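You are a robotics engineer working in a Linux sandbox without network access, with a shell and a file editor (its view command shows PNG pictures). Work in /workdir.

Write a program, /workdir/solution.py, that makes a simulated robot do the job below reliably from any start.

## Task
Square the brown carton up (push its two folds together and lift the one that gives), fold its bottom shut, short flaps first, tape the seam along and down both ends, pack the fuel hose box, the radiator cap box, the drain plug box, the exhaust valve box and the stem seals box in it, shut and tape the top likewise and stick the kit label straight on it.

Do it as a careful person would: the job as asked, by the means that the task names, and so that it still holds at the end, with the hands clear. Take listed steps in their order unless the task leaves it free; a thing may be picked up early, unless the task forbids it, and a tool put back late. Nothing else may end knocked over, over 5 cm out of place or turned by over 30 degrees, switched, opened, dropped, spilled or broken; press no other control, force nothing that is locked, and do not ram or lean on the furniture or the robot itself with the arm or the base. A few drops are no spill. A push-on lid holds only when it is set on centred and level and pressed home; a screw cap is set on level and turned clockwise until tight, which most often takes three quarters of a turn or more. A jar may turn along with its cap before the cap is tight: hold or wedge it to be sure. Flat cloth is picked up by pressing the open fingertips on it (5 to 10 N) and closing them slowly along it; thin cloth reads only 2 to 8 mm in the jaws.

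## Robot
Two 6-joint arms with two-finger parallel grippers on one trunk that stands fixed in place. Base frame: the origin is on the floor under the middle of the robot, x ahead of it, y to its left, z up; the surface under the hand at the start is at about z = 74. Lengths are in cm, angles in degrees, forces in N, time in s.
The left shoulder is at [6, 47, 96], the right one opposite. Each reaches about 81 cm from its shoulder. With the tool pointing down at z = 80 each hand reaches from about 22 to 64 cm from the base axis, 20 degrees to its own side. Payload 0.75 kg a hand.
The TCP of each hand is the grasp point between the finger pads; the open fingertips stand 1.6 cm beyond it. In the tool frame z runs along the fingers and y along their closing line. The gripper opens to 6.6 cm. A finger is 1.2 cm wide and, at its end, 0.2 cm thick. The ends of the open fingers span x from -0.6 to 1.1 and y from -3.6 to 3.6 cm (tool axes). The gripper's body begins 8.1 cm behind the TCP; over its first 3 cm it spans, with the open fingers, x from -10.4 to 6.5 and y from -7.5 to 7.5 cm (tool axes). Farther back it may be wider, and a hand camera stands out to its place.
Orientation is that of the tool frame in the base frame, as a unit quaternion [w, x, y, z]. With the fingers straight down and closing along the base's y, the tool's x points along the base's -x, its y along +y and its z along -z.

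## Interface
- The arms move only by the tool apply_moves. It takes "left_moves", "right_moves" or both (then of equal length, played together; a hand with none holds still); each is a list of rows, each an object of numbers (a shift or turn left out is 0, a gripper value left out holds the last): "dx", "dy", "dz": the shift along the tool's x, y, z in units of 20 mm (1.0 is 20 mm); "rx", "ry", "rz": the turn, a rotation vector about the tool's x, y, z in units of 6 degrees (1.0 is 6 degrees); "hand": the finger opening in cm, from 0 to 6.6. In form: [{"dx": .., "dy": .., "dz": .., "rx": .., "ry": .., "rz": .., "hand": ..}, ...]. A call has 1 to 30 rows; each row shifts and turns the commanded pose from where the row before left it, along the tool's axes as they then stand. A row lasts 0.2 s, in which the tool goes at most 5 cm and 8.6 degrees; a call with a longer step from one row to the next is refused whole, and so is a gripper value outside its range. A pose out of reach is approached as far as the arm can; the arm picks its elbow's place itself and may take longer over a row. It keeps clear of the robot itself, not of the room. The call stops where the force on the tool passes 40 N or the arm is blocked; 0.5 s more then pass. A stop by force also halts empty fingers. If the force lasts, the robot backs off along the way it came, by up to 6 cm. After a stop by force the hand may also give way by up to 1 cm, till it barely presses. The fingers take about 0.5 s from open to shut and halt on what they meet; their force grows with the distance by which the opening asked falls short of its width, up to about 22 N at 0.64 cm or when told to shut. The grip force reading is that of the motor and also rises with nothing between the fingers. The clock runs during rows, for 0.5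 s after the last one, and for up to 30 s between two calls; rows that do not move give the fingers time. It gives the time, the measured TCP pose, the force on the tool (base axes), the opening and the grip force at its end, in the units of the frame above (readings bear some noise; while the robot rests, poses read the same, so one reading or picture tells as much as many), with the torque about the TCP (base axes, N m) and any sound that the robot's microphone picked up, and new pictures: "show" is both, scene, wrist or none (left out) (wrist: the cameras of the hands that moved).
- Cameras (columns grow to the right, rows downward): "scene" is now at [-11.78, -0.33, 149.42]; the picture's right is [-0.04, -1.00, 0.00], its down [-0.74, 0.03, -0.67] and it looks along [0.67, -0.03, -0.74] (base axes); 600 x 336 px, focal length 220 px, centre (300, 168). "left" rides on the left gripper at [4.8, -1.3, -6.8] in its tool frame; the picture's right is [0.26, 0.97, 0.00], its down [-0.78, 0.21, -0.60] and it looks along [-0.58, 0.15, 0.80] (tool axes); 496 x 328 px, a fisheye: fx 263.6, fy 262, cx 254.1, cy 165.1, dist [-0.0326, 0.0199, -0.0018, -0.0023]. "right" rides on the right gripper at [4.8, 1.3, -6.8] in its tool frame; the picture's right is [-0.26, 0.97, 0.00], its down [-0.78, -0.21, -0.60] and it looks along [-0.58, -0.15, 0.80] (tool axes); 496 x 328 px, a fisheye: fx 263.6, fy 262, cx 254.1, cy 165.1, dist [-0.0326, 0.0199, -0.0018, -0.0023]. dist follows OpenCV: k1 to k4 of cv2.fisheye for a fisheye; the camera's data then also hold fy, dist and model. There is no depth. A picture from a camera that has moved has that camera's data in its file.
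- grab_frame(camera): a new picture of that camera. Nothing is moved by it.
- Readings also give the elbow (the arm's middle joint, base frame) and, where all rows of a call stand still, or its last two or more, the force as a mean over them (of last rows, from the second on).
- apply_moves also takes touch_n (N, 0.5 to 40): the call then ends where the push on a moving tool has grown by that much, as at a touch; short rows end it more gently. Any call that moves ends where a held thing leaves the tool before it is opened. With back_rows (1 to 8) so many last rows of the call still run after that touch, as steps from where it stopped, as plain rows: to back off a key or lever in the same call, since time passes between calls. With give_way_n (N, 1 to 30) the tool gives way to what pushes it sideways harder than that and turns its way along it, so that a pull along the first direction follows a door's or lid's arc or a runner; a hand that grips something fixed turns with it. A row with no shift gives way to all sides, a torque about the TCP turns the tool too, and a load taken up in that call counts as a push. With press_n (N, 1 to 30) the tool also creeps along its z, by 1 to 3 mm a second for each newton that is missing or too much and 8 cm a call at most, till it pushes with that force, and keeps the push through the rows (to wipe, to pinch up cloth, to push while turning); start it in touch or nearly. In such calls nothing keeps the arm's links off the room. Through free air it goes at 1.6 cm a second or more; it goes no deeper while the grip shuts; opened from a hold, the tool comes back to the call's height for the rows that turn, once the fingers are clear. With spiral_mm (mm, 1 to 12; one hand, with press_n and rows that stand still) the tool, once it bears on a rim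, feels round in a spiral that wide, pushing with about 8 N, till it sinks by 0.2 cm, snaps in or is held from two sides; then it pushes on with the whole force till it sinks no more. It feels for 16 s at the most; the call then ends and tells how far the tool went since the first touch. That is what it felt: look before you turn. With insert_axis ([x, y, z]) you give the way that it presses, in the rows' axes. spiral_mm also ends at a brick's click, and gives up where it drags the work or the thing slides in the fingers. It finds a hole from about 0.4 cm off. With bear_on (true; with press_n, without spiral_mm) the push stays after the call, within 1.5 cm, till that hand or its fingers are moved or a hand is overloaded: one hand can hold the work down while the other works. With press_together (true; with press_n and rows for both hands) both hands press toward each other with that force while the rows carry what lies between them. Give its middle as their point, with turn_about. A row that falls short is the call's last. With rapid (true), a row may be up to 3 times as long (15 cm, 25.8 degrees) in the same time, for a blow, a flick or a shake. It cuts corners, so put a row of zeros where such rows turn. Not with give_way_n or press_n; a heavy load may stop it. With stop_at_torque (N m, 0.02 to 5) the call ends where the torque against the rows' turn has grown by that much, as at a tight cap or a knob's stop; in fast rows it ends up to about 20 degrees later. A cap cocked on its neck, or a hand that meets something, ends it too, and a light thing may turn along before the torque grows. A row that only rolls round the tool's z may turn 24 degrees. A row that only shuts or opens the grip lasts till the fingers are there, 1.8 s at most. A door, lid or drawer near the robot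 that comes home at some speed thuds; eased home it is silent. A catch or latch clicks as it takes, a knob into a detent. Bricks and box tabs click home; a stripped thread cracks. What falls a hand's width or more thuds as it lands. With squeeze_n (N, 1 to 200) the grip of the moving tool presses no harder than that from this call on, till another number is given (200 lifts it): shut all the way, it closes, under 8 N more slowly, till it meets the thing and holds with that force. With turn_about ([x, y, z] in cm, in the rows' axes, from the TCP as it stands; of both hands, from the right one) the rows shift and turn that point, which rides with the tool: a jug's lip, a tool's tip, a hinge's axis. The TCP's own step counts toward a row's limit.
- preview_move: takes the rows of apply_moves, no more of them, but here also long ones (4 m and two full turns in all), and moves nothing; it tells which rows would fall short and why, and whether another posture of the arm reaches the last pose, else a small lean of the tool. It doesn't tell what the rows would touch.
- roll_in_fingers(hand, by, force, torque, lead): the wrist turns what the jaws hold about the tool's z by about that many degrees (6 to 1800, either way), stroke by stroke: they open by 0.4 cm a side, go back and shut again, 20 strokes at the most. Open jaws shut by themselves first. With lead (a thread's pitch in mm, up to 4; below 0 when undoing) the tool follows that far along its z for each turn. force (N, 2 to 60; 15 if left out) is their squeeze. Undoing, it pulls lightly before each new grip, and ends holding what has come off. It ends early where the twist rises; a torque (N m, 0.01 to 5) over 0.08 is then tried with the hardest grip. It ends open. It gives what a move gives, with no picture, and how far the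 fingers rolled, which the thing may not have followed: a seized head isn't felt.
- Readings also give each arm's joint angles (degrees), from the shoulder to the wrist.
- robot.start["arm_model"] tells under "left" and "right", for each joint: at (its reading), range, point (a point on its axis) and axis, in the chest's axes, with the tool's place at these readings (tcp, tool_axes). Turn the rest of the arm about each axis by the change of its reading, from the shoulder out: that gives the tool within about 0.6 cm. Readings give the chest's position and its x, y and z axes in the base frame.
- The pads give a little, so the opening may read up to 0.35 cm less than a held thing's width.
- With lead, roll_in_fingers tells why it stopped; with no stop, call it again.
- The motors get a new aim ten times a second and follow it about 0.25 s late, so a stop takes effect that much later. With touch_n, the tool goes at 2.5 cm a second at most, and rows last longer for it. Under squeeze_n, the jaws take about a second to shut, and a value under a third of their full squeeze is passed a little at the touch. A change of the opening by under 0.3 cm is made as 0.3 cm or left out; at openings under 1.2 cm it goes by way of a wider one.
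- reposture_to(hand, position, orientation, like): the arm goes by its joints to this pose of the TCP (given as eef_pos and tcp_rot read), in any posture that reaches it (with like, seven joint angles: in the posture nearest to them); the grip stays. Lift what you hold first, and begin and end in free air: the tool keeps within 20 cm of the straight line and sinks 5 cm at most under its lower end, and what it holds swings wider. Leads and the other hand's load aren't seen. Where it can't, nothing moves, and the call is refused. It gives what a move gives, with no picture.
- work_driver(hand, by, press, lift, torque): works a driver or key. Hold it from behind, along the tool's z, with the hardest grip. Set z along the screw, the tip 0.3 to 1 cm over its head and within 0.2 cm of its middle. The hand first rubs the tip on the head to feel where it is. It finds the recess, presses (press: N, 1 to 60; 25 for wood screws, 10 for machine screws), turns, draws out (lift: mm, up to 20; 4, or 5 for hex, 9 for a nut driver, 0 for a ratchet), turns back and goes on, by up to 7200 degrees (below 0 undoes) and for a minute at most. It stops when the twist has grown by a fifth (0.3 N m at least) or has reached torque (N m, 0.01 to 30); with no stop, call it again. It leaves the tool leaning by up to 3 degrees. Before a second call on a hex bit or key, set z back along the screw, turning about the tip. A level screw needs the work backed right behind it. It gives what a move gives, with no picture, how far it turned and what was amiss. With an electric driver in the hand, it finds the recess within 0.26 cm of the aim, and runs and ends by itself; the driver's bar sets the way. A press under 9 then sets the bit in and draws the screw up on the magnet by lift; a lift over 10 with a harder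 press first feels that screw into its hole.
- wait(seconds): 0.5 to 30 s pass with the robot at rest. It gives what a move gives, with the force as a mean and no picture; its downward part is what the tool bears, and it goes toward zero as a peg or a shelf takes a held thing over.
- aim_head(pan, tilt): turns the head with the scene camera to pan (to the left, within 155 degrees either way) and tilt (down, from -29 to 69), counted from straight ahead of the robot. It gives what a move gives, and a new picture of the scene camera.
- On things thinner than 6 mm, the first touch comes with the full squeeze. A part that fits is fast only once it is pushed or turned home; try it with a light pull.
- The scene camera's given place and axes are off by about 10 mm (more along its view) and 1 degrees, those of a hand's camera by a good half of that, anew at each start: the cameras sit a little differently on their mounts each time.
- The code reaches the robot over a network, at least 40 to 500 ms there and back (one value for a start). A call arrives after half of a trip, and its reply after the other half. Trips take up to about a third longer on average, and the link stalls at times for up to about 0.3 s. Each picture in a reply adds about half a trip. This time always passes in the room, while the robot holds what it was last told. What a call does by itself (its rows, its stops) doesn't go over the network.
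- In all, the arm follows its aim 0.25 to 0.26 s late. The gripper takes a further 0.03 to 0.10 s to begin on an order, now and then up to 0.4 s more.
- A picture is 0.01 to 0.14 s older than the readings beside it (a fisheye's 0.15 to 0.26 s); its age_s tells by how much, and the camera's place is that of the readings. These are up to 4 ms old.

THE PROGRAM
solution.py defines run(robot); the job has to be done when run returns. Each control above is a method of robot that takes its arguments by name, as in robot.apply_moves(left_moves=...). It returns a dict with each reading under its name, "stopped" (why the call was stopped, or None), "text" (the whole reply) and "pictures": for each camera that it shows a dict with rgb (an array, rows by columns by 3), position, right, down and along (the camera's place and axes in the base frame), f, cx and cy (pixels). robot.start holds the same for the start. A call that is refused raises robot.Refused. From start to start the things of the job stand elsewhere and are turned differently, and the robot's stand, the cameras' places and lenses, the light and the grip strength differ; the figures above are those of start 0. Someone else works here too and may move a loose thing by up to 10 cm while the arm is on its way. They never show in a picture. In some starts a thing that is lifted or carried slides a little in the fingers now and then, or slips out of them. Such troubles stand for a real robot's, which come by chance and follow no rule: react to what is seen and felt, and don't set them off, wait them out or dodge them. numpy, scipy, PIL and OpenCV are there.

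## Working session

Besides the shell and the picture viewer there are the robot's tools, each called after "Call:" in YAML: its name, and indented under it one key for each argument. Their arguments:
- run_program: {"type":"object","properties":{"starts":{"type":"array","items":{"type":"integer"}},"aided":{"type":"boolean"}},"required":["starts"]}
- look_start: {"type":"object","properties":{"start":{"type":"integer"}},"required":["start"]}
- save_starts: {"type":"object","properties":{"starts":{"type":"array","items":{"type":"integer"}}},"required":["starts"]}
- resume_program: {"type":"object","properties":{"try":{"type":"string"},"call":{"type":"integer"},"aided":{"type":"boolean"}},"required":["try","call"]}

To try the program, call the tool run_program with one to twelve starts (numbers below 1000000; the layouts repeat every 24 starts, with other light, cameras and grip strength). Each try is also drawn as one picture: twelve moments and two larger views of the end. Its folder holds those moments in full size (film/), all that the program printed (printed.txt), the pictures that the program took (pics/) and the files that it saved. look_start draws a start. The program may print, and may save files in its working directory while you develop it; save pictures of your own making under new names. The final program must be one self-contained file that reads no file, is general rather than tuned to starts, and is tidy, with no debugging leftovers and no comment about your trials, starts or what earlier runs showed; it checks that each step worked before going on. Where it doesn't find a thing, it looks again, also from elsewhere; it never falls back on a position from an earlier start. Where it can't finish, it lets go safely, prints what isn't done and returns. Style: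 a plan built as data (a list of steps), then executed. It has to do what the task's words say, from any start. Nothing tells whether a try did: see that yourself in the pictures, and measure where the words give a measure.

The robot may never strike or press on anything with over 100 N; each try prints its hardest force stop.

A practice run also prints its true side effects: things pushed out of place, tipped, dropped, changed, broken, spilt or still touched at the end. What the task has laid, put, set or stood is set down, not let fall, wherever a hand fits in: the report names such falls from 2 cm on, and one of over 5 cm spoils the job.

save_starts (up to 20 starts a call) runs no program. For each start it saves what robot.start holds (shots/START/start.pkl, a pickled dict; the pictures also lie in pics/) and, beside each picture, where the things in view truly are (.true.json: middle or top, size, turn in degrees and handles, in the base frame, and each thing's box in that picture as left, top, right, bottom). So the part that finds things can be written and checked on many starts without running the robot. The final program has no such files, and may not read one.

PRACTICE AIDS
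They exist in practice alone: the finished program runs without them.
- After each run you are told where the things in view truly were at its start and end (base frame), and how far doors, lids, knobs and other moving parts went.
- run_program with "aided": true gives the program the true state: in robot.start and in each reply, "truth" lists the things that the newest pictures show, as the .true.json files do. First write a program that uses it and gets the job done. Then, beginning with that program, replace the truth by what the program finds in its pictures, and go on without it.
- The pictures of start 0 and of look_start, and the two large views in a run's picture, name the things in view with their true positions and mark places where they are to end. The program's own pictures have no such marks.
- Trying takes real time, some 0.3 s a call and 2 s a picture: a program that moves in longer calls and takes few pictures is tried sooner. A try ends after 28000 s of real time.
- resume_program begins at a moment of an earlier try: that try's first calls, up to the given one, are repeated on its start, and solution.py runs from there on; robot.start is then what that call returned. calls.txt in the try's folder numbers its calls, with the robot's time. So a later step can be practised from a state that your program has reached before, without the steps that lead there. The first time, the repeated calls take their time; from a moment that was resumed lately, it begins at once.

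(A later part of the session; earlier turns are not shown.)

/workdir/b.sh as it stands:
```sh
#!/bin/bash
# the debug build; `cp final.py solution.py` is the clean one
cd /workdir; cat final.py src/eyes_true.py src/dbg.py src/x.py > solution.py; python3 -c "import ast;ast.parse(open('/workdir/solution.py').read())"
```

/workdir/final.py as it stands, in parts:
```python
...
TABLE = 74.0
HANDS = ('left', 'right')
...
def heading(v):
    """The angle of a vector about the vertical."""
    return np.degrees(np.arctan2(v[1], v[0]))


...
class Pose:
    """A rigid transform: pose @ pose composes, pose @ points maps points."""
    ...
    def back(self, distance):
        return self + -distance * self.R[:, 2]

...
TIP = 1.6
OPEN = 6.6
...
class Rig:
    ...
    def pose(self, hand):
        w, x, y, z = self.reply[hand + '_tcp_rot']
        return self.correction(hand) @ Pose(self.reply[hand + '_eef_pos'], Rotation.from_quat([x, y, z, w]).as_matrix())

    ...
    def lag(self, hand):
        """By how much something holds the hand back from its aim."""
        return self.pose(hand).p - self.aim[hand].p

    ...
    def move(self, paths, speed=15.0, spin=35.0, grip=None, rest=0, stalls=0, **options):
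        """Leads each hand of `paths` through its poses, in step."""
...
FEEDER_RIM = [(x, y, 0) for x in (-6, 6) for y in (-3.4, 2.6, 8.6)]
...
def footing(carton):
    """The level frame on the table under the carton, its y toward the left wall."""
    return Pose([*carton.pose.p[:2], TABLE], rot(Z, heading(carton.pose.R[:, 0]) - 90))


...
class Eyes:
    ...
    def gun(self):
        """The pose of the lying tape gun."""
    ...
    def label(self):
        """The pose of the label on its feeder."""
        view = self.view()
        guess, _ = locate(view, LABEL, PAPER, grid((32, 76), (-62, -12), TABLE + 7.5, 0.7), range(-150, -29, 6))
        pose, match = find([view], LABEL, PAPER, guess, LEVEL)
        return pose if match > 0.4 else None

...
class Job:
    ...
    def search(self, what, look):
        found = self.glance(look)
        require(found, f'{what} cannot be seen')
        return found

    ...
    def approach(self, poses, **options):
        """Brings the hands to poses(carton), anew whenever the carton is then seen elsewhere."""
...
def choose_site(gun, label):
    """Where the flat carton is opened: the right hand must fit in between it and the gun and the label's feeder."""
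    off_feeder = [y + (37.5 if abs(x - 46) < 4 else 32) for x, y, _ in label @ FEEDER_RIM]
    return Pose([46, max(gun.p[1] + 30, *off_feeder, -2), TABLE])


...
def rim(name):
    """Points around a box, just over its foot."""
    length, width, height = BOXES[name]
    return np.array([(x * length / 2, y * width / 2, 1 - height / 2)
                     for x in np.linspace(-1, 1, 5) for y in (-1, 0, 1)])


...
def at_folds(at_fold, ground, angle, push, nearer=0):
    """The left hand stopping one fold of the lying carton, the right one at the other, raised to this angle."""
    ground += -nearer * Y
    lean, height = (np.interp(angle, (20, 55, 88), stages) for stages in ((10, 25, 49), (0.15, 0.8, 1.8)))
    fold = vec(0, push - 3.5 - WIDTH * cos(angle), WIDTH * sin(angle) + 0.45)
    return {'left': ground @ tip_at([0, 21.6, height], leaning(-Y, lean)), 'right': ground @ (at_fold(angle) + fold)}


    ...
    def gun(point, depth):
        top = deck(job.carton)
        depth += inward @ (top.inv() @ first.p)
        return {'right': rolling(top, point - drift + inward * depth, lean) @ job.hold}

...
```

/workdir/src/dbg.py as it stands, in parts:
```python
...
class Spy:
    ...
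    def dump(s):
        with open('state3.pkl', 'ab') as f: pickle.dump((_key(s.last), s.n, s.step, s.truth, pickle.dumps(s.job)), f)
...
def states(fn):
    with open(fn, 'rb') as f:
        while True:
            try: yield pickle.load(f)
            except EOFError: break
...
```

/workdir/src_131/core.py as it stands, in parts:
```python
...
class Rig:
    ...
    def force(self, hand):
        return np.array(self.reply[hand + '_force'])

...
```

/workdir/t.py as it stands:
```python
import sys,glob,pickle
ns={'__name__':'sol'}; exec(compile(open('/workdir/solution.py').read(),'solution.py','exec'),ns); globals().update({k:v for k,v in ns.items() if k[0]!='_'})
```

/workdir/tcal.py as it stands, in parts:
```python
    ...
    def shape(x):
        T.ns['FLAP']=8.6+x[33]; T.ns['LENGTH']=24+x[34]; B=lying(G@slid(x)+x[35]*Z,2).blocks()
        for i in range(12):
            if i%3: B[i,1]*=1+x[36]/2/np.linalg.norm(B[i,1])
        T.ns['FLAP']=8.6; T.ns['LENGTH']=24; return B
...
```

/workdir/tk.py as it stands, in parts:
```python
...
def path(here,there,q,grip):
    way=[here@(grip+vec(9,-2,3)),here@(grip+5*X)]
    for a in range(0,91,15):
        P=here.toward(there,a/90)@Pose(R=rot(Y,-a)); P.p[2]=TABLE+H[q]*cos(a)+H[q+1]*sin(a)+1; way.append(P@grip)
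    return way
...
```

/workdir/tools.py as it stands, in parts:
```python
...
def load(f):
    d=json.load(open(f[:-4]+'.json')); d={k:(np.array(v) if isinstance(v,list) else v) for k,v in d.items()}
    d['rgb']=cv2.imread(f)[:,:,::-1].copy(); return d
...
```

View /workdir/v/a.png

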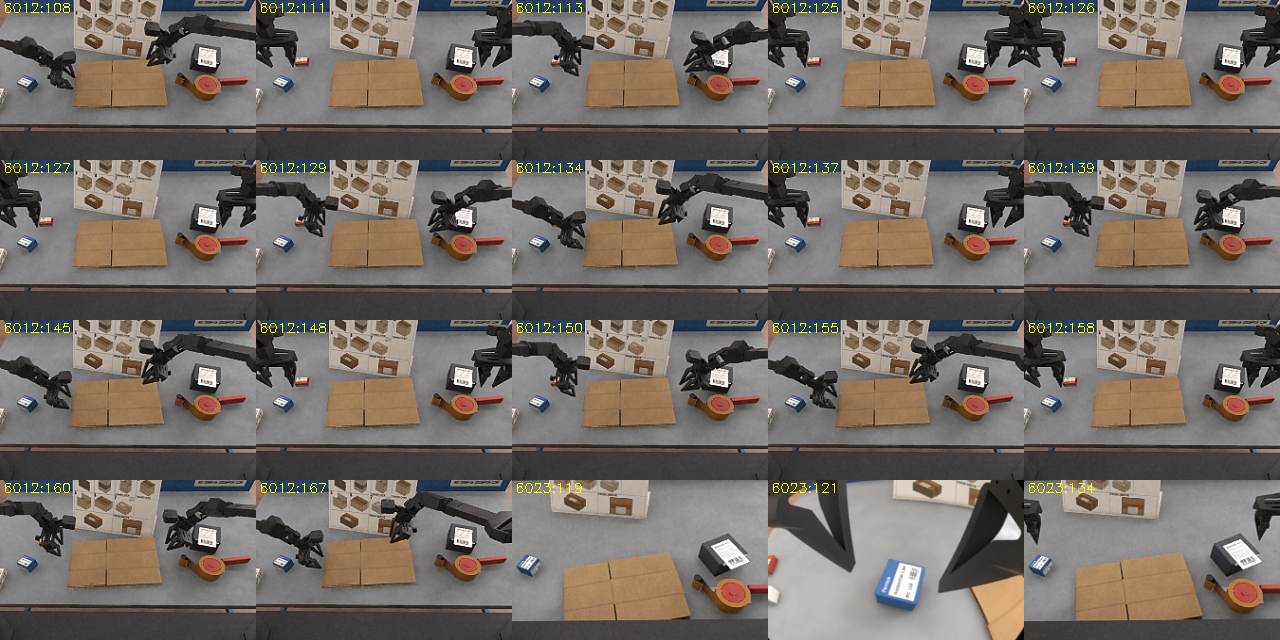

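```bash
cd /workdir && sed -n 1,24p final.py; sed -n 145,176p final.py; sed -n 436,456p final.py; sed -n 740,770p final.py; sed -n 956,1086p final.py; cat pm.py
```

```text
"""Erects a flat carton, tapes its bottom, packs five boxes in it, tapes its top and labels it.

The things are found by fitting shapes made of blocks to the edges in the pictures. PLAN, at the end of the file,
lists the steps part by part. A step that finds that it did not work raises Trouble; the hands then withdraw and the
part is begun again, leaving out what is seen to be done. Lengths are in cm and angles in degrees.
"""
import re
from collections import namedtuple
from contextlib import suppress
from functools import partial
from itertools import product

import cv2
import numpy as np
from scipy import ndimage
from scipy.spatial import ConvexHull
from scipy.spatial.transform import Rotation

X, Y, Z = np.eye(3)
TABLE = 74.0
HANDS = ('left', 'right')
SIDE = {'left': 1, 'right': -1}
CAMERAS = ('scene', *HANDS)

def outside(points, pose, size):
    """How far the nearest of the points lies outside a block (negative inside)."""
    beyond = np.abs(pose.inv() @ points) - np.asarray(size) / 2
    return (np.linalg.norm(np.maximum(beyond, 0), axis=-1) + np.minimum(beyond.max(-1), 0)).min()


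# ---------------------------------------------------------------- the arms

DOWN = frame(-Z, x=-X)
TIP = 1.6
OPEN = 6.6
LONGEST_ROW = 4.8, 8.3
SHOULDER = {'left': vec(6, 47, 96), 'right': vec(6, -47, 96)}
MIRROR = {'left': -1, 'right': 1}
UPPER_ARM, FOREARM, WRIST_TO_TCP, CRANK = 30.585, 30.0, 19.98, 11.227
# The usable range of each joint, the shoulder's sag included.
JOINT_RANGE = np.array([[-175, 175], [-104, 72], [16, 178], [-175, 175], [-105, 126], [-175, 175]], float)
PARKED = {hand: Pose([22, 64 * s, 102], rot(Z, 30 * s) @ DOWN) for hand, s in SIDE.items()}
READY = {hand: Pose([32, 32 * s, 102], DOWN) for hand, s in SIDE.items()}


def tip_at(point, R):
    """The TCP pose that has the fingertips at this point."""
    return Pose(point, R).back(TIP)


def leaning(toward, tilt, camera=-1):
    """The tool pointing down and `toward` a level direction, its camera under it (-1) or over it (1)."""
    return frame(toward * sin(tilt) - Z * cos(tilt), x=camera * (toward * cos(tilt) + Z * sin(tilt)))


def joints_for(hand, pose, like=None):
    return blocks @ pose.R.T + np.outer((1, 0, 0, 0), pose.p)


BOXES = {'fuel hose box': (10, 4.5, 4), 'radiator cap box': (6.2, 5.5, 4), 'drain plug box': (9, 4.8, 2.6),
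         'exhaust valve box': (10.5, 2.8, 2.8), 'stem seals box': (6, 4.5, 2.2)}
WHITE_BOX = 'exhaust valve box'
HANDLE, HUB = block((2.05, 13.35, 2.55), Pose([3.3, 23.35, 0])), Pose([5.8, 10.5, 0])
GUN = np.vstack([HANDLE, drum(3.75, 0.2, HUB + 2.45 * Z)])
LOADED_GUN = np.vstack([HANDLE, drum(5.3, 4.9, HUB), block((11.6, 0.05, 4.8), Pose([3.8, 2.65, 0], rot(Z, 31)))])
ROLLER = 1.4
LABEL = block((7.6, 11.4, 0.05))
FEEDER_RIM = [(x, y, 0) for x in (-6, 6) for y in (-3.4, 2.6, 8.6)]
LENGTH, WIDTH, CARD, FLAP = 24.0, 17.0, 0.35, 8.6
WALLS = ('front', 'right', 'back', 'left')
PAIRS = {'long': ('front', 'back'), 'short': ('left', 'right')}
DECK = 5.08
HINGE_HEIGHT = {'front': DECK, 'back': DECK, 'right': 4.7, 'left': 4.7}
ENDS = {'bottom': -1, 'top': 1}
OUTWARD = {('left', 'short'): X, ('right', 'short'): -X, ('left', 'long'): -Y, ('right', 'long'): Y}


        scores = sum(view.at(rims - gap * out, like) - view.at(rims + gap * out, like) for gap in (1, 3)).mean(1) / 2
        options.append((Pose(spots[scores.argmax()], rot(Z, turn)), scores.max()))
    return best(options)


# ---------------------------------------------------------------- seeing the things

CARDBOARD, RED_OR_TAPE = Stuff(partial(tint, 34, 9, 0.26)), Stuff(partial(tint, 16, 22, 0.5), True)
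GUN_RED, PAPER = Stuff(partial(tint, 0, 9, 0.3), True), Stuff(partial(whiteness, 0.9), True)
BOX_STUFF = {'fuel hose box': Stuff(partial(tint, 125, 40, 0.18)),
             'radiator cap box': Stuff(partial(tint, 213, 15, 0.3)),
             'drain plug box': Stuff(partial(tint, 47, 5, 0.4)),
             'stem seals box': Stuff(partial(tint, 3, 8, 0.3)),
             'exhaust valve box': Stuff(partial(whiteness, 1.1))}
SHADE = 0.65
LEVEL, CLOSE = (1.5, 1.5, 0.15, 0.3, 0.3, 8), (24, 12, 6, 3, 2, 2)


def box_shape(name):
    """What stands out from the table: of the white box only its top."""
    length, width, height = BOXES[name]
    return block((length, width, 0.1), Pose(height / 2 * Z)) if name == WHITE_BOX else block(BOXES[name])


def like_box(name, rgb):
    """How well colours suit a box with its labels: unlike the table and the other boxes, best its own colour."""
    foreign = np.max([stuff.like(rgb) for other, stuff in BOX_STUFF.items() if other not in (name, WHITE_BOX)], axis=0)
    own, coloured = np.minimum(BOX_STUFF[name].like(rgb), 1), ramp(np.abs(rgb - 1).max(-1), 0.1, 0.25)
    return 0.4 * own + 0.6 * coloured * (1 - foreign)


LOOKOUTS = [(75, 40, 65, -30, 85, -5), (25, 25, 80, 30, 75, -90), (35, -5, 130, 25, 25, -100),
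            (40, 0, 140, 125, 30, 10), (20, 30, 90, 65, 80, 45), (60, 10, 95, 0, 25, 130)]


class Job:
    """The robot and what it knows about the things on the table."""

    def __init__(self, robot):
        self.rig = Rig(robot)
        self.boxes = dict.fromkeys(BOXES)   # the poses of those not yet packed
        self.eyes = self.carton = self.gun = self.label = None
        self.site = self.bench = self.gun_home = None
        self.outcomes = []                  # how the carton may have come out of its last handling
        self.taken_at = None                # where the left hand took the box that it holds
        self.hold = None                    # the right hand's pose in the axes of the gun that it holds
        self.has_label = False
        self.bare = set(TAPE_RUNS)          # the stretches of the upper seam that lack tape
        self.tapings = 0                    # how often that seam has been taped

    def turn_head(self, gaze):
        self.rig.robot.aim_head(pan=gaze[0], tilt=gaze[1])

    def glance(self, look):
        """What look() finds with the head, which turns elsewhere if need be."""
        found = look()
        for gaze in GAZES[1:]:
            if not found:
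                self.turn_head(gaze)
                found = look()
                self.turn_head(GAZES[0])
        return found

    def search(self, what, look):
        found = self.glance(look)
        require(found, f'{what} cannot be seen')
        return found

    def missing_boxes(self):
        """Looks for the unpacked boxes, with the head and then with the left hand; names those not seen."""
        rig, found = self.rig, {}

        def look(camera='scene'):
            found.update(self.eyes.boxes(list(self.boxes), camera) | found)
            return len(found) == len(self.boxes)
        if not self.glance(look):
            for pose in OVER_BOXES:
                rig.swing_to('left', pose, rest=2)
                if look('left'):
                    break
            rig.swing_to('left', PARKED['left'])
        self.boxes.update(found)
        return [name for name in self.boxes if name not in found]

    def see_boxes(self):
        missing = self.missing_boxes()
        require(not missing, f'the {" and the ".join(missing)} cannot be seen')

    def see_gun(self):
        self.gun = self.search('the tape gun', self.eyes.gun)

    def see_label(self):
        self.label = self.search('the label', self.eyes.label)

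    def see_carton(self):
        """Looks for the carton in the foreseen outcomes of its last handling, and as it was before."""
        guesses, self.outcomes = self.outcomes + [self.carton], []
        self.carton = self.search('the carton', lambda: self.eyes.carton(guesses))
        return self.carton

    def approach(self, poses, **options):
        """Brings the hands to poses(carton), anew whenever the carton is then seen elsewhere."""
        for _ in range(3):
            before = self.carton.pose
            self.rig.move(poses(self.carton), **options)
            if near(self.see_carton().pose, before, 1.5, 6):
                break
        return self.carton


def survey(job):
    """Calibrates the arms and cameras on the flat carton, finds the things and chooses where to work."""
    rig = job.rig
    eyes = job.eyes = Eyes(rig)
    job.carton, rig.zero = None, both(np.zeros(6))
    job.turn_head(GAZES[0])
    for hand in HANDS:
        rig.anchor(hand, READY[hand])
    rig.move(PARKED, speed=22, grip=both(OPEN))
    shots = [('scene', None, eyes.view())]
    for hand in HANDS:
        rig.move({hand: READY[hand]}, speed=22)
        for q in LOOKOUTS:
            rig.swing_to(hand, pose_for(hand, q), speed=22, spin=40, rest=2)
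            shots.append((hand, rig.joints(hand), eyes.view(hand)))
        rig.swing_to(hand, READY[hand], PARKED[hand], speed=22, spin=40)
    job.carton = carton = eyes.calibrate(shots)
    require(carton, 'the flat carton cannot be seen')
    require(near(job.see_carton().pose, carton.pose, 1.2, 3), 'the carton was moved meanwhile')
    rig.rebase()
    job.see_boxes()
    job.see_gun()
    job.see_label()
    job.gun_home = job.gun
    job.site, job.bench = choose_site(job.gun, job.label), choose_bench(job.gun, job.label)


def choose_site(gun, label):
    """Where the flat carton is opened: the right hand must fit in between it and the gun and the label's feeder."""
    off_feeder = [y + (37.5 if abs(x - 46) < 4 else 32) for x, y, _ in label @ FEEDER_RIM]
    return Pose([46, max(gun.p[1] + 30, *off_feeder, -2), TABLE])


def choose_bench(gun, label):
    """Where the carton is taped and packed: clear of the gun and the feeder, both its ends within easy reach."""
    def cost(bench):
        ends = [rolling(bench, (x, 0, 5), lean) @ gun_grip(46) for x, lean in ((-15, -33), (15, 55))]
        strain = max(shoulder_load('right', within_reach('right', pose)) for pose in ends)
        room = min(outside([gun.p], bench, (LENGTH, WIDTH, 30)) - 4.4, bench.p[1] - gun.p[1] - 17.5,
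                   outside(label @ FEEDER_RIM, bench @ Pose(-23.5 * X), (9, 5, 30)) - 2.2)
        return max(strain, 2.15) + max(-room, 0) + 0.001 * heading(bench.R[:, 0]) - 0.01 * bench.p[0]
    places = product((35.5, 34.5), np.arange(-8, 12, 0.5), range(140, 151, 2))
    return min((Pose([x, y, TABLE], rot(Z, turn)) for x, y, turn in places), key=cost)


# ---------------------------------------------------------------- handling the boxes

FINGERS = np.array([(x * (0.85 + 0.36 * up), y * (3.6 + 0.45 * up), TIP - up)
                    for up in (0, 1.5, 3, 4.5) for x in (-1, 0, 1) for y in (-1, 1)])
# How far out the left fingertips reach with the hand steep, and with it as flat as the table allows.
LONG_STRETCH, FULL_STRETCH = 71, 74.5

#!/usr/bin/env python3
# pm.py RUN N N ...: the program's pictures nearest to these numbers -> v/a.png
import sys,glob,cv2,numpy as np,os
fs={int(os.path.basename(f).split('_')[0]):f for f in glob.glob(f'/workdir/runs/{sys.argv[1]}/pics/*.png')}
ims=[]
for n in sys.argv[2:]:
    k=min(fs,key=lambda k:abs(k-int(n))); im=cv2.imread(fs[k]); im=cv2.resize(im[20:260,110:490] if 'scene' in fs[k] else im[::-1,::-1],(420,272),interpolation=cv2.INTER_CUBIC)
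    cv2.putText(im,os.path.basename(fs[k]),(3,12),0,.45,(0,255,255)); ims.append(im)
while len(ims)%3 and len(ims)>3: ims.append(ims[0]*0)
cv2.imwrite('/workdir/v/a.png',np.vstack([np.hstack(ims[i:i+3]) for i in range(0,len(ims),3)]))
```

```bash
cd /workdir && python3 - <<'EOF'
import glob,os
for run,lo,hi in (('154_start6012',88,190),('154_start6015',140,250)):
    L=[l.split() for l in open(f'runs/{run}/calls.txt') if l[0].isdigit()]
    s=''
    for a,b in zip(L,L[1:]):
        n=int(b[0])
        if lo<=n<=hi: s+= (f' [{n}]' if b[3]=='grab_frame' else f' {float(b[1])-float(a[1]):.1f}'+('R' if b[3].startswith('rep') else ''))
    print(run,s)
    print(sorted(os.path.basename(f) for f in glob.glob(f'runs/{run}/pics/*.png'))[30:36])
EOF
```

```text
154_start6012  1.6 [89] [90] 1.8 [92] 2.2 1.4 1.3 5.2 [97] 3.9 4.4 [100] 5.1 [102] 2.2 1.3 1.2 0.8 4.8 [108] 3.9 4.5 [111] 5.1 [113] 2.4 0.8R 0.8R 0.7R 0.8R 1.0 2.6 1.2 2.5 5.5 5.4 [125] [126] [127] 4.2 [129] 2.2 1.4 1.2 5.0 [134] 4.0 4.4 [137] 5.0 [139] 2.1 1.4 1.2 1.0 5.1 [145] 4.0 4.4 [148] 5.1 [150] 2.3 1.4 1.2 5.0 [155] 4.0 4.6 [158] 4.7 [160] 2.1 1.2 1.2 1.0 1.0 5.0 [167] 4.1 4.2 [170] 2.0R 0.8R 0.9 2.6 1.2 2.6 3.0 3.0 [179] [180] 3.7 [182] 4.0 0.8 1.6 1.6 [187] [188] 1.8 [190]
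['113_scene.png', '115_scene.png', '121_scene.png', '124_scene.png', '126_scene.png', '132_scene.png']
154_start6015  1.3 0.9 5.0 [143] 15.1 4.8 [146] 5.3 [148] 2.3 1.4 1.2 0.9 5.0 [154] 15.0 4.7 [157] 5.3 [159] 2.1 1.3 1.2 4.9 [164] 14.3 4.8 [167] 4.8 [169] 2.1 1.4 1.1 5.0 [174] 13.6 4.5 [177] 2.0R 0.7R 1.0 2.5 1.0 2.6 2.9 3.0 [186] [187] 3.9 [189] 3.8 3.2 1.6 [193] [194] 1.7 [196] 2.1 1.4 1.0 0.9 5.2 [202] 13.8 4.7 [205] 5.1 [207] 2.1 1.3 1.4 5.0 [212] 3.6 4.2 4.2 [216] 6.7 [218] 2.5 1.6 1.3 5.0 1.3 4.0 [225] 3.7 1.1 [228] 2.6 1.3 6.6 1.8 1.7 1.0 [235] 2.9 1.1 [238] 2.7 1.6 6.6 1.3 1.0 [244] [245] 2.7 1.1 [248] 2.8 1.4
['120_scene.png', '122_left.png', '135_scene.png', '137_scene.png', '139_scene.png', '155_scene.png']
```

```bash
cd /workdir && python3 - <<'EOF'
import glob,os,json
fs=sorted(glob.glob('runs/154_start6015/pics/*.png'),key=lambda f:int(os.path.basename(f).split('_')[0]))
L=[l.split() for l in open('runs/154_start6015/calls.txt') if l[0].isdigit()]
G=[int(l[0]) for l in L if l[3] in('grab_frame','aim_head')]
print(len(fs),len(G))
print([(g,os.path.basename(f).split('_')[0]) for g,f in zip(G,fs[len(fs)-len(G):]) if 135<g<226])
EOF
```

```text
195 192
[(137, '165'), (143, '171'), (146, '175'), (148, '177'), (154, '183'), (157, '187'), (159, '189'), (164, '194'), (167, '197'), (169, '199'), (174, '204'), (177, '207'), (186, '216'), (187, '217'), (189, '219'), (193, '223'), (194, '224'), (196, '226'), (202, '232'), (205, '235'), (207, '237'), (212, '242'), (216, '246'), (218, '248'), (225, '255')]
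```

```bash
cd /workdir && ./pm.py 154_start6015 165 171 175 183 194 204 232 242 246
```

```text
(no output)
```

View /workdir/v/a.png

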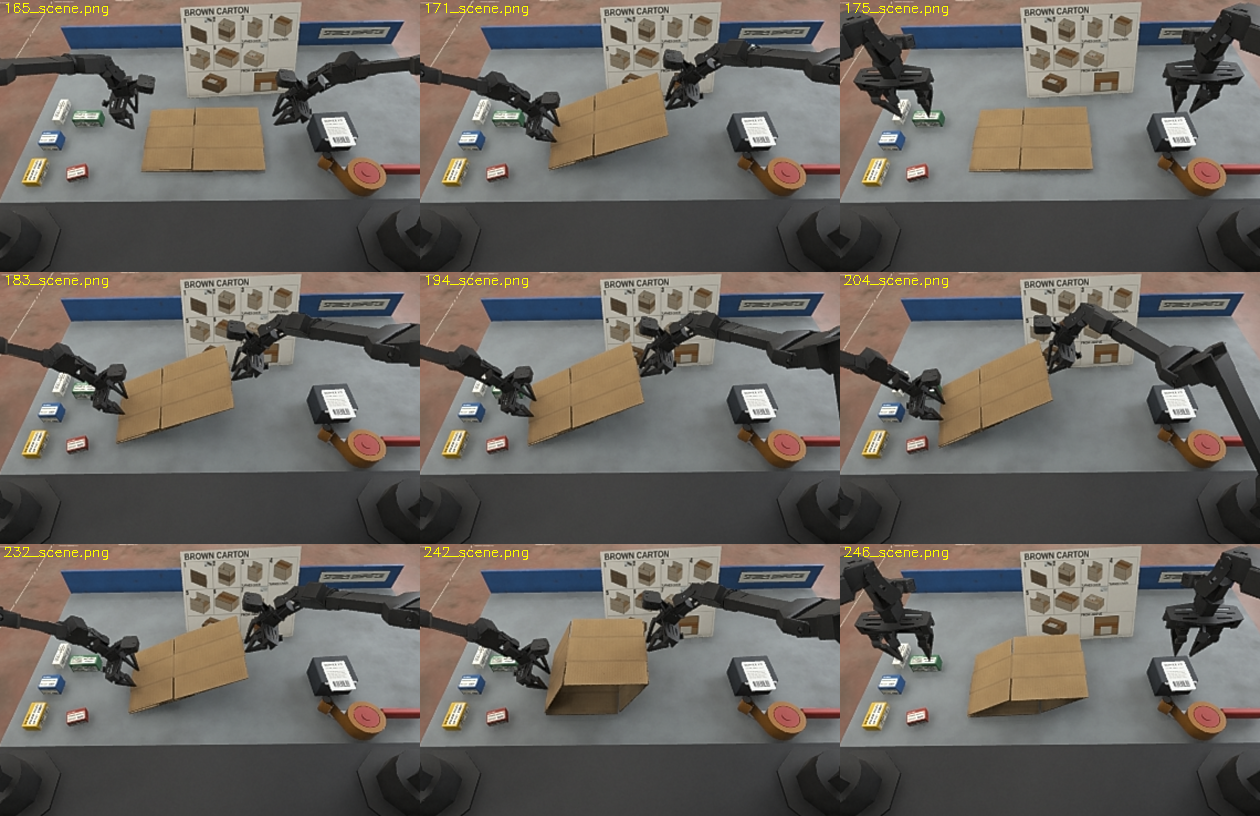

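```bash
cd /workdir && python3 - <<'EOF'
import cv2,numpy as np
ims=[]
for n in (171,183,232,242):
    im=cv2.imread(f'runs/154_start6015/pics/{n}_scene.png')[85:185,175:275]
    ims.append(cv2.resize(im,(320,320),interpolation=cv2.INTER_CUBIC))
cv2.imwrite('v/a.png',np.hstack(ims))
EOF
```

```text
(no output)
```

View /workdir/v/a.png

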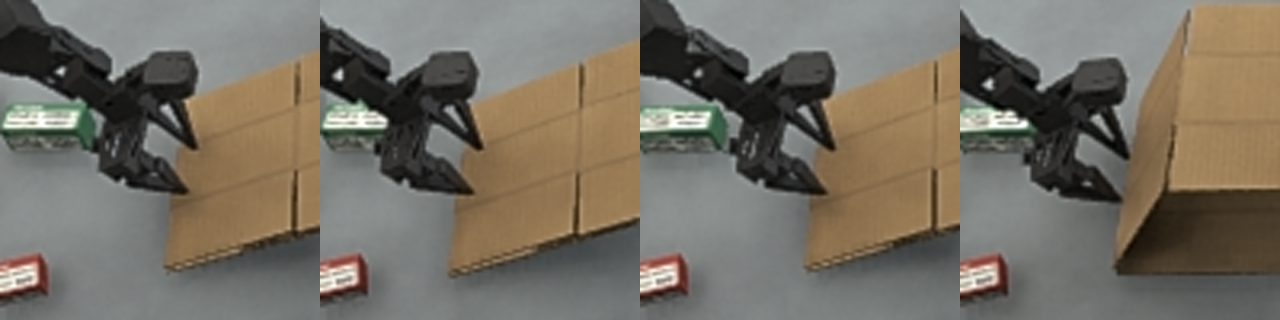

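```bash
cd /workdir && cat > src/x.py <<'EOF'
UNTIL = '2 break_open'; TRIES = 3
def extra(job):
    rig = job.rig
    at_fold = partial(pushing_fold, 36)
    ground = footing(job.approach(lambda carton: at_folds(at_fold, footing(carton) + 9 * Z, 0, -2), grip={'left': OPEN, 'right': 3.5}, squeeze_n=200))
    print('ground', ground.p, 'site', job.site.p, 'label', job.label.p, 'gun', job.gun.p)
    for d in (0, 0.5, 1, 1.5):
        rig.move(at_folds(at_fold, ground + -d * Z, 0, -2), speed=8 if d == 0 else 4)
        print(d, *[f'{h[0]} tip {rig.pose(h).back(-TIP).p[2] - TABLE:.2f} lag {rig.lag(h)} F {rig.force(h).round()}' for h in HANDS])
EOF
./b.sh; ls -d runs/*/state3.pkl | tail -60 | tr '\n' ' '
```

```text
runs/115_start8/state3.pkl runs/115_start9/state3.pkl runs/117_start8/state3.pkl runs/118_start10/state3.pkl runs/118_start11/state3.pkl runs/118_start12/state3.pkl runs/118_start14/state3.pkl runs/118_start15/state3.pkl runs/118_start9/state3.pkl runs/119_start15/state3.pkl runs/119_start16/state3.pkl runs/119_start17/state3.pkl runs/119_start18/state3.pkl runs/119_start19/state3.pkl runs/119_start20/state3.pkl runs/119_start21/state3.pkl runs/119_start22/state3.pkl runs/119_start23/state3.pkl runs/121_start16/state3.pkl runs/123_start0/state3.pkl runs/123_start1/state3.pkl runs/123_start15/state3.pkl runs/123_start16/state3.pkl runs/123_start19/state3.pkl runs/123_start8/state3.pkl runs/124_start16/state3.pkl runs/125_start16/state3.pkl runs/126_start2019/state3.pkl runs/126_start2020/state3.pkl runs/126_start2021/state3.pkl runs/126_start2022/state3.pkl runs/126_start2032/state3.pkl runs/126_start2039/state3.pkl runs/127_start2021/state3.pkl runs/129_start2021/state3.pkl runs/131_start2027/state3.pkl runs/131_start2030/state3.pkl runs/131_start2056/state3.pkl runs/131_start2063/state3.pkl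 runs/132_start2056/state3.pkl runs/133_start2056/state3.pkl runs/137_start5000/state3.pkl runs/137_start5015/state3.pkl runs/139_start5063/state3.pkl runs/142_start5018/state3.pkl runs/142_start5027/state3.pkl runs/142_start5032/state3.pkl runs/142_start5039/state3.pkl runs/142_start5054/state3.pkl runs/142_start5063/state3.pkl runs/143_start5018/state3.pkl runs/145_start6008/state3.pkl runs/146_start6008/state3.pkl runs/147_start6008/state3.pkl runs/148_start6008/state3.pkl runs/149_start6008/state3.pkl runs/152_start6008/state3.pkl runs/153_start6008/state3.pkl runs/156_start6012/state3.pkl runs/156_start6015/state3.pkl 
```

Call:
resume_program:
  try: "156_start6015"
  call: 163
  aided: true

```text
start 6015: the program ran to its end; ended at 357 s after 6 calls; force stops 1, the hardest at 40 N; side effects: none; picture: runs/157_start6015/film.png
truly, at the start (base frame, cm): brown carton middle [31.9, -1.6, 74.2], turned -90.0 degrees; fuel hose box middle [52.4, -8.0, 76.0], turned -119.0 degrees; brown carton inside top [27.4, -1.6, 82.8], turned -90.0 degrees; radiator cap box middle [38.8, 27.2, 76.0], turned -124.0 degrees; drain plug box middle [26.9, 20.0, 75.3], turned -76.0 degrees; exhaust valve box middle [62.4, 16.9, 75.4], turned -177.0 degrees; stem seals box middle [31.9, 42.4, 75.1], turned -74.0 degrees; kit label middle [42.2, -41.7, 81.5], turned -87.0 degrees; brown carton back wall middle [32.0, -18.6, 75.2], turned to 178.0 degrees (shut 90.0, open 0.0); brown carton back top flap middle [41.4, -18.5, 75.2], turned to 0.0 degrees (shut 90.0, open 0.0); brown carton back bottom flap middle [22.6, -18.7, 75.2], turned to 0.0 degrees (shut 90.0, open 0.0); brown carton left wall middle [31.9, 1.9, 74.9], turned to 2.0 degrees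 (shut 90.0, open 0.0); brown carton front top flap middle [41.3, -1.6, 74.2], turned to 0.0 degrees (shut 90.0, open 0.0); brown carton front bottom flap middle [22.5, -1.7, 74.2], turned to 0.0 degrees (shut 90.0, open 0.0); brown carton left top flap middle [40.9, 2.0, 74.9], turned to 0.0 degrees (shut 90.0, open 0.0); brown carton left bottom flap middle [22.9, 1.8, 74.9], turned to 0.0 degrees (shut 90.0, open 0.0)
truly, at the end (base frame, cm): brown carton middle [46.4, 10.2, 74.2], turned -91.0 degrees; fuel hose box middle [54.4, 44.2, 76.0], turned -90.0 degrees; brown carton inside top [41.9, 10.2, 82.8], turned -91.0 degrees; radiator cap box middle [44.4, 54.1, 76.0], turned -90.0 degrees; drain plug box middle [32.4, 55.8, 75.3], turned 0.0 degrees; exhaust valve box middle [58.5, 55.6, 75.4], turned 180.0 degrees; stem seals box middle [31.9, 42.4, 75.1], turned -74.0 degrees; kit label middle [42.2, -41.7, 81.5], turned -87.0 degrees; brown carton left wall middle [46.4, 13.7, 74.9], turned to 2.0 degrees (shut 90.0, open 0.0); brown carton right wall middle [46.0, -10.4, 74.5], turned to 2.0 degrees (shut 90.0, open 0.0); brown carton left bottom flap middle [37.4, 13.8, 74.9], turned to 0.0 degrees (shut 90.0, open 0.0); brown carton left top flap middle [55.4, 13.5, 74.9], turned to 0.0 degrees (shut 90.0, open 0.0); brown carton right bottom flap middle [37.0, -10.2, 74.5], turned to -0.0 degrees (shut 90.0, open 0.0); brown carton right top flap middle [55.0, -10.5, 74.5], turned to -0.0 degrees (shut 90.0, open 0.0); brown carton back wall middle [46.1, -6.8, 75.2], turned to 178.0 degrees (shut 90.0, open 0.0); brown carton front bottom flap middle [37.0, 10.3, 74.2], turned to 0.0 degrees (shut 90.0, open 0.0)
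truly, parts that move: brown carton back wall turns from 90 (shut) to 0 (open) degrees: 178 at the start, 178 to 178 on the way, 178 at the end; brown carton back top flap turns from 90 (shut) to 0 (open) degrees: 0 at the start, 0 to 0 on the way, 0 at the end; brown carton back bottom flap turns from 90 (shut) to 0 (open) degrees: 0 at the start, 0 to 0 on the way, 0 at the end; brown carton left wall turns from 90 (shut) to 0 (open) degrees: 2 at the start, 2 to 2 on the way, 2 at the end; brown carton front top flap turns from 90 (shut) to 0 (open) degrees: 0 at the start, 0 to 0 on the way, 0 at the end; brown carton front bottom flap turns from 90 (shut) to 0 (open) degrees: 0 at the start, 0 to 0 on the way, 0 at the end; brown carton left top flap turns from 90 (shut) to 0 (open) degrees: 0 at the start, 0 to 0 on the way, 0 at the end; brown carton left bottom flap turns from 90 (shut) to 0 (open) degrees: 0 at the start, 0 to 0 on the way, 0 at the end
```

Call:
resume_program:
  try: "156_start6012"
  call: 89
  aided: true

```text
start 6012: the program ran to its end; ended at 185 s after 6 calls; force stops 0; side effects: kit tape gun is still touched; picture: runs/158_start6012/film.png
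truly, at the start (base frame, cm): brown carton middle [34.4, 8.9, 74.2], turned -81.0 degrees; fuel hose box middle [46.9, 27.6, 76.0], turned 152.0 degrees; brown carton inside top [30.0, 8.2, 82.8], turned -81.0 degrees; radiator cap box middle [44.8, 45.4, 76.0], turned -115.0 degrees; drain plug box middle [32.7, 30.0, 75.3], turned -56.0 degrees; exhaust valve box middle [63.5, 33.6, 75.4], turned 7.0 degrees; stem seals box middle [59.6, 40.6, 75.1], turned 93.0 degrees; kit label middle [56.4, -36.2, 81.5], turned -105.0 degrees; brown carton back bottom flap middle [27.9, -9.3, 75.2], turned to 0.0 degrees (shut 90.0, open 0.0); brown carton back wall middle [37.1, -7.9, 75.2], turned to 178.0 degrees (shut 90.0, open 0.0); brown carton front bottom flap middle [25.2, 7.4, 74.2], turned to 0.0 degrees (shut 90.0, open 0.0); brown carton left bottom flap middle [25.0, 11.0, 74.9], turned to 0.0 degrees (shut 90.0, open 0.0); brown carton left wall middle [33.9, 12.4, 74.9], turned to 2.0 degrees (shut 90.0, open 0.0); brown carton back top flap middle [46.4, -6.4, 75.2], turned to 0.0 degrees (shut 90.0, open 0.0); brown carton front top flap middle [43.7, 10.4, 74.2], turned to 0.0 degrees (shut 90.0, open 0.0); brown carton left top flap middle [42.8, 13.8, 74.9], turned to 0.0 degrees (shut 90.0, open 0.0)
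truly, at the end (base frame, cm): brown carton middle [46.2, 10.6, 74.2], turned -90.0 degrees; fuel hose box middle [36.2, 66.2, 76.0], turned -180.0 degrees; brown carton inside top [41.8, 10.6, 82.8], turned -90.0 degrees; radiator cap box middle [44.8, 45.4, 76.0], turned -115.0 degrees; drain plug box middle [50.1, 65.9, 75.3], turned 1.0 degrees; exhaust valve box middle [43.3, 56.7, 75.4], turned 7.0 degrees; stem seals box middle [59.6, 40.6, 75.1], turned 93.0 degrees; kit label middle [56.4, -36.2, 81.5], turned -105.0 degrees; brown carton left wall middle [46.2, 14.1, 74.9], turned to 2.0 degrees (shut 90.0, open 0.0); brown carton right wall middle [46.4, -9.9, 74.5], turned to 2.0 degrees (shut 90.0, open 0.0); brown carton left top flap middle [55.2, 14.2, 74.9], turned to 0.0 degrees (shut 90.0, open 0.0); brown carton right top flap middle [55.3, -9.9, 74.5], turned to -0.0 degrees (shut 90.0, open 0.0); brown carton left bottom flap middle [37.2, 14.1, 74.9], turned to 0.0 degrees (shut 90.0, open 0.0); brown carton back wall middle [46.3, -6.4, 75.2], turned to 178.0 degrees (shut 90.0, open 0.0); brown carton right bottom flap middle [37.4, -10.0, 74.5], turned to -0.0 degrees (shut 90.0, open 0.0); brown carton front top flap middle [55.6, 10.6, 74.2], turned to 0.0 degrees (shut 90.0, open 0.0)
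truly, parts that move: brown carton back bottom flap turns from 90 (shut) to 0 (open) degrees: 0 at the start, 0 to 0 on the way, 0 at the end; brown carton back wall turns from 90 (shut) to 0 (open) degrees: 178 at the start, 178 to 178 on the way, 178 at the end; brown carton front bottom flap turns from 90 (shut) to 0 (open) degrees: 0 at the start, 0 to 0.1 on the way, 0.1 at the end; brown carton left bottom flap turns from 90 (shut) to 0 (open) degrees: 0 at the start, 0 to 0 on the way, 0 at the end; brown carton left wall turns from 90 (shut) to 0 (open) degrees: 2 at the start, 2 to 2 on the way, 2 at the end; brown carton back top flap turns from 90 (shut) to 0 (open) degrees: 0 at the start, 0 to 0 on the way, 0 at the end; brown carton front top flap turns from 90 (shut) to 0 (open) degrees: 0 at the start, 0 to 0 on the way, 0 at the end; brown carton left top flap turns from 90 (shut) to 0 (open) degrees: 0 at the start, 0 to 0 on the way, 0 at the end
```

```bash
cd /workdir && for r in 157_start6015 158_start6012; do cut -c1-200 runs/$r/printed.txt | grep -v "^     T:"; done; python3 - <<'EOF'
import cv2
im=cv2.imread('runs/158_start6012/film.png'); print(im.shape)
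h=im.shape[0]
cv2.imwrite('v/a.png',im[int(h*0.55):])
EOF
```

```text
resumed 0.13100000000000633 (163, 3) ../156_start6015/state3.pkl
ground [45.8  2.1 74. ] site [46.   2.3 74. ] label [ 42.4 -41.3  81.5] gun [ 34.3 -36.4  76.9]
0 l tip 0.39 lag [ 0.1 -0.   0.2] F [ 2. -1.  2.] r tip 0.61 lag [-0.   0.   0.2] F [-6. -4.  7.]
0.5 l tip -0.04 lag [ 0.1 -0.   0.3] F [-0.  1.  5.] r tip 0.60 lag [ 0.1 -0.   0.6] F [-8. -5. 13.]
1 l tip -0.06 lag [ 0.1 -0.   0.8] F [-4.  2. 13.] r tip 0.60 lag [0.2 0.  1.1] F [-13. -10.  22.]
  extra:2319 l e [ 0.1 -0.   1.3] F [-8  6 21] w6.6  r e [0.3 0.  1.6] F [-17 -15  31] w3.8   
1.5 l tip -0.08 lag [ 0.1 -0.   1.3] F [-8.  6. 21.] r tip 0.59 lag [0.3 0.  1.6] F [-17. -15.  31.]
DONE
END call 169                                                                                                                                                                                            
resumed 0.09999999999999787 (89, 3) ../156_start6012/state3.pkl
ground [46.1  1.9 74. ] site [46.   2.1 74. ] label [ 55.8 -36.5  81.5] gun [ 45.5 -28.6  76.9]
0 l tip 0.26 lag [0.1 0.1 0.1] F [ 1. -0.  1.] r tip 1.33 lag [0.2 0.3 0.9] F [-5.  1. 13.]
0.5 l tip 0.13 lag [0.2 0.1 0.5] F [-2.  2.  9.] r tip 1.28 lag [0.5 0.5 1.3] F [-6.  1. 17.]
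1 l tip 0.12 lag [0.2 0.1 1. ] F [-6.  7. 19.] r tip 1.21 lag [0.7 0.7 1.7] F [-8.  1. 21.]
  extra:2319 l e [0.2 0.1 1.5] F [-11   7  27] w6.6  r e [0.8 0.8 2.2] F [-8  2 25] w3.5   
1.5 l tip 0.11 lag [0.2 0.1 1.5] F [-11.   7.  27.] r tip 1.15 lag [0.8 0.8 2.2] F [-8.  2. 25.]
DONE
END call 95                                                                                                                                                                                             
(1000, 1280, 3)
```

View /workdir/v/a.png

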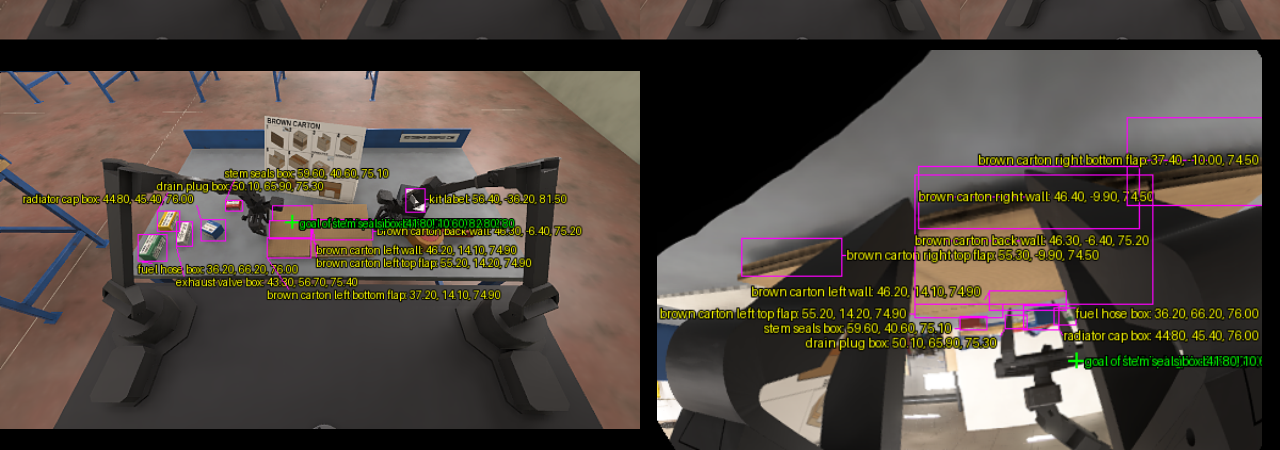

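```bash
cd /workdir && cat rec.py | head -40; ls shots | wc -l; python3 - <<'EOF'
import json,glob
f=sorted(glob.glob('shots/12/pics/*.true.json')); print(f)
d=json.load(open([x for x in f if 'scene' in x][0]))
for t in (d if isinstance(d,list) else d['things']):
    if 'gun' in t['name'] or 'label' in t['name']: print(t)
EOF
```

```text
from t import *
picklable()
def recs(run): 
    return [r for d in sorted(glob.glob(f'/workdir/runs/{run}*')) for f in sorted(glob.glob(d+'/rec*.pkl')) for r in [dict(e, run=d[14:]) for e in states(f)]]
def sheet(ims, cols, fn='/workdir/v/a.png'):
    h,w=ims[0].shape[:2]; W=np.zeros((h*((len(ims)+cols-1)//cols), w*cols,3),np.uint8)
    for i,im in enumerate(ims): W[i//cols*h:(i//cols+1)*h, i%cols*w:(i%cols+1)*w]=im if im.ndim==3 else im[...,None]
    cv2.imwrite(fn,W[:,:,::-1])
def given(p): return Pose(p['position'], frame(p['along'], x=p['right']))
def draw(view, blocks, stuff=None, s=2, im=None, col=(0,255,255)):
    if im is None: im=cv2.resize(np.clip(view.rgb*150,0,255).astype(np.uint8),None,fx=s,fy=s,interpolation=cv2.INTER_CUBIC)
    o=Outline(view, blocks); ok=np.ones(len(o.pixels),bool)
    if stuff and len(ok): off,cl=o.edges(stuff,1); ok=(abs(off)<1.2)&(cl>0.2)
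    for p,k in zip(o.pixels,ok):
        u,v=((p+.5)*s).astype(int)
        if 0<=u<im.shape[1]-1 and 0<=v<im.shape[0]-1: im[v:v+2,u:u+2]=col if k else (255,0,0)
    return im
class Replay:
    """Eyes on recorded pictures."""
    def __init__(s): s.robot=s; s.zero={h:np.zeros(6) for h in HANDS}; s.eyes=RealEyes(s)
    def use(s,r): s.r=r; s.reply=r['reply']; return s.eyes
    def grab_frame(s,camera): return {'pictures':s.r['pics']}
    correction,joints,pose,opening=Rig.correction,Rig.joints,Rig.pose,Rig.opening
def old_replay(run):
    R=[r for r in recs(run) if r['run']==run]; g=Replay(); e=g.eyes
    fn=f'v/cal_{run}.pkl'
    if not os.path.exists(fn):
        sid={'081_start6':'082_start6','081_start2':'082_start2'}.get(run); p=[r for r in R if r['kind']=='survey'][0]; c=true_carton(p['truth'])
        if sid:
            Q=[r for r in recs(sid) if r['run']==sid]; p=Q[0]['pics']['scene']
            e.calibrate([('scene',None,View(p,given(p)))]+[(h,np.delete(r['reply'][h+'_joint angles'],2),View(r['pics'][h],given(r['pics'][h]))) for r in Q[1::3] for h in [r['arg'][0]]])
        else:
            v=g.use(p).view(); rgb=v.at(grid((30,60),(-35,50),TABLE,2)); e.grey['scene']=np.median(rgb[np.ptp(rgb,axis=1)<.17*rgb.max(1)],0); v=e.view(); P=v.pose
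            e.mount['scene']=nudge(fit([v],lambda x:c.blocks(),[1,1,1.5,1,1,1],CARDBOARD,(8,5,3,2,1,1),lambda x:[P@nudge(x)])[0]); e.grey['left']=e.grey['right']=vec(135,135,135)
        pickle.dump((e.grey,e.mount,g.zero),open(fn,'wb'))
    e.grey,e.mount,g.zero=pickle.load(open(fn,'rb')); return g,R
def crop(im,uv,w,h):
    u,v=np.clip(np.array(uv,int)-(w//2,h//2),0,(im.shape[1]-w,im.shape[0]-h)); return im[v:v+h,u:u+w]
def replay(run):
    R=[r for r in recs(run) if r['run']==run]; g=Replay(); e=g.eyes
67
['shots/12/pics/000_left.true.json', 'shots/12/pics/000_right.true.json', 'shots/12/pics/000_scene.true.json']
{'name': 'kit label', 'centre': [56.4, -36.2, 81.5], 'size': [7.6, 11.4, 0.0], 'yaw': -105.0, 'tilt': 0, 'foot_top_z': [81.4, 81.6], 'box': [366, 153, 384, 173]}
```

```bash
cd /workdir && cat t.py | head -20; cat > sites.py <<'EOF'
from rec import *
import re
lay={}
for fn in sorted(glob.glob('runs/*/state3.pkl'))[::-1]:
    n=int(re.search(r'start(\d+)',fn)[1])%24
    if n in lay: continue
    try:
        e=next(states(fn)); j=pickle.loads(e[4])
        if j.gun_home is not None and j.label is not None and e[2]<=2: lay[n]=(j.gun_home.p,j.gun_home.R,j.label.p,j.label.R)
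    except Exception as x: pass
pickle.dump(lay,open('v/lay.pkl','wb'))
for n in sorted(lay):
    g,l=Pose(*lay[n][:2]),Pose(*lay[n][2:]); rim=l@FEEDER_RIM
    pts=g@np.array([(-1.2,-0.4,0),(0,-1.4,0),(4,2.7,0),(8.8,5.6,0),(5.8,5.2,0)])
    print(n,'gun',g.p[:2],round(heading(g.R[:,1])),'blade',pts[3,:2],'rim',rim[rim[:,1].argmax(),:2],rim[rim[:,0].argmin(),:2],'site %.1f'%choose_site(g,l).p[1],'over gun %.1f'%(choose_site(g,l).p[1]-g.p[1]))
EOF
python3 sites.py
```

```text
import sys,glob,pickle
ns={'__name__':'sol'}; exec(compile(open('/workdir/solution.py').read(),'solution.py','exec'),ns); globals().update({k:v for k,v in ns.items() if k[0]!='_'})
0 gun [ 32.1 -29.1] -84 blade [ 24.  -35.6] rim [ 43.7 -33.4] [ 38.8 -44.4] site 4.1 over gun 33.2
1 gun [ 46.8 -35.1] -109 blade [ 36.6 -37.5] rim [ 61.6 -34.9] [ 50.6 -39.8] site -2.0 over gun 33.1
2 gun [ 40.2 -30.7] -89 blade [ 31.4 -36.4] rim [ 55.3 -39.5] [ 55.3 -51.5] site -0.7 over gun 30.0
3 gun [ 37. -37.] -84 blade [ 28.8 -43.5] rim [ 56.4 -40.8] [ 44.6 -42.5] site -2.0 over gun 35.0
4 gun [ 46.5 -31.2] -113 blade [ 36.2 -32.9] rim [ 61.4 -38.1] [ 49.5 -39.7] site -1.2 over gun 30.0
5 gun [ 34.5 -25.9] -90 blade [ 25.7 -31.5] rim [ 49.6 -35.2] [ 49.4 -47.2] site 4.1 over gun 30.0
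6 gun [ 39.3 -35.6] -90 blade [ 30.5 -41.2] rim [ 54.7 -44.9] [ 54.4 -56.9] site -2.0 over gun 33.6
8 gun [ 46.6 -34.4] -85 blade [ 38.3 -40.7] rim [ 57.2 -37.8] [ 56.1 -49.7] site -2.0 over gun 32.4
11 gun [ 43.1 -27.8] -90 blade [ 34.3 -33.5] rim [ 50.2 -23.4] [ 49.9 -35.4] site 8.6 over gun 36.4
12 gun [ 45.5 -28.6] -90 blade [ 36.7 -34.2] rim [ 53.9 -29.9] [ 51.  -41.5] site 2.1 over gun 30.8
14 gun [ 39.4 -20.3] -90 blade [ 30.6 -26. ] rim [ 54.7 -29.3] [ 54.6 -41.3] site 9.7 over gun 30.0
15 gun [ 34.3 -36.4] -90 blade [ 25.5 -42.1] rim [ 50.8 -35. ] [ 38.8 -35.4] site 2.3 over gun 38.7
16 gun [ 38.7 -22.5] -87 blade [ 30.2 -28.5] rim [ 54.6 -16.5] [ 42.7 -17.5] site 20.5 over gun 43.0
19 gun [ 34.4 -25.1] -89 blade [ 25.7 -30.8] rim [ 49.6 -34.1] [ 49.5 -46.1] site 4.9 over gun 30.0
23 gun [ 35.  -20.4] -90 blade [ 26.2 -25.9] rim [ 48.5 -23.3] [ 37.6 -28.3] site 14.2 over gun 34.6
```

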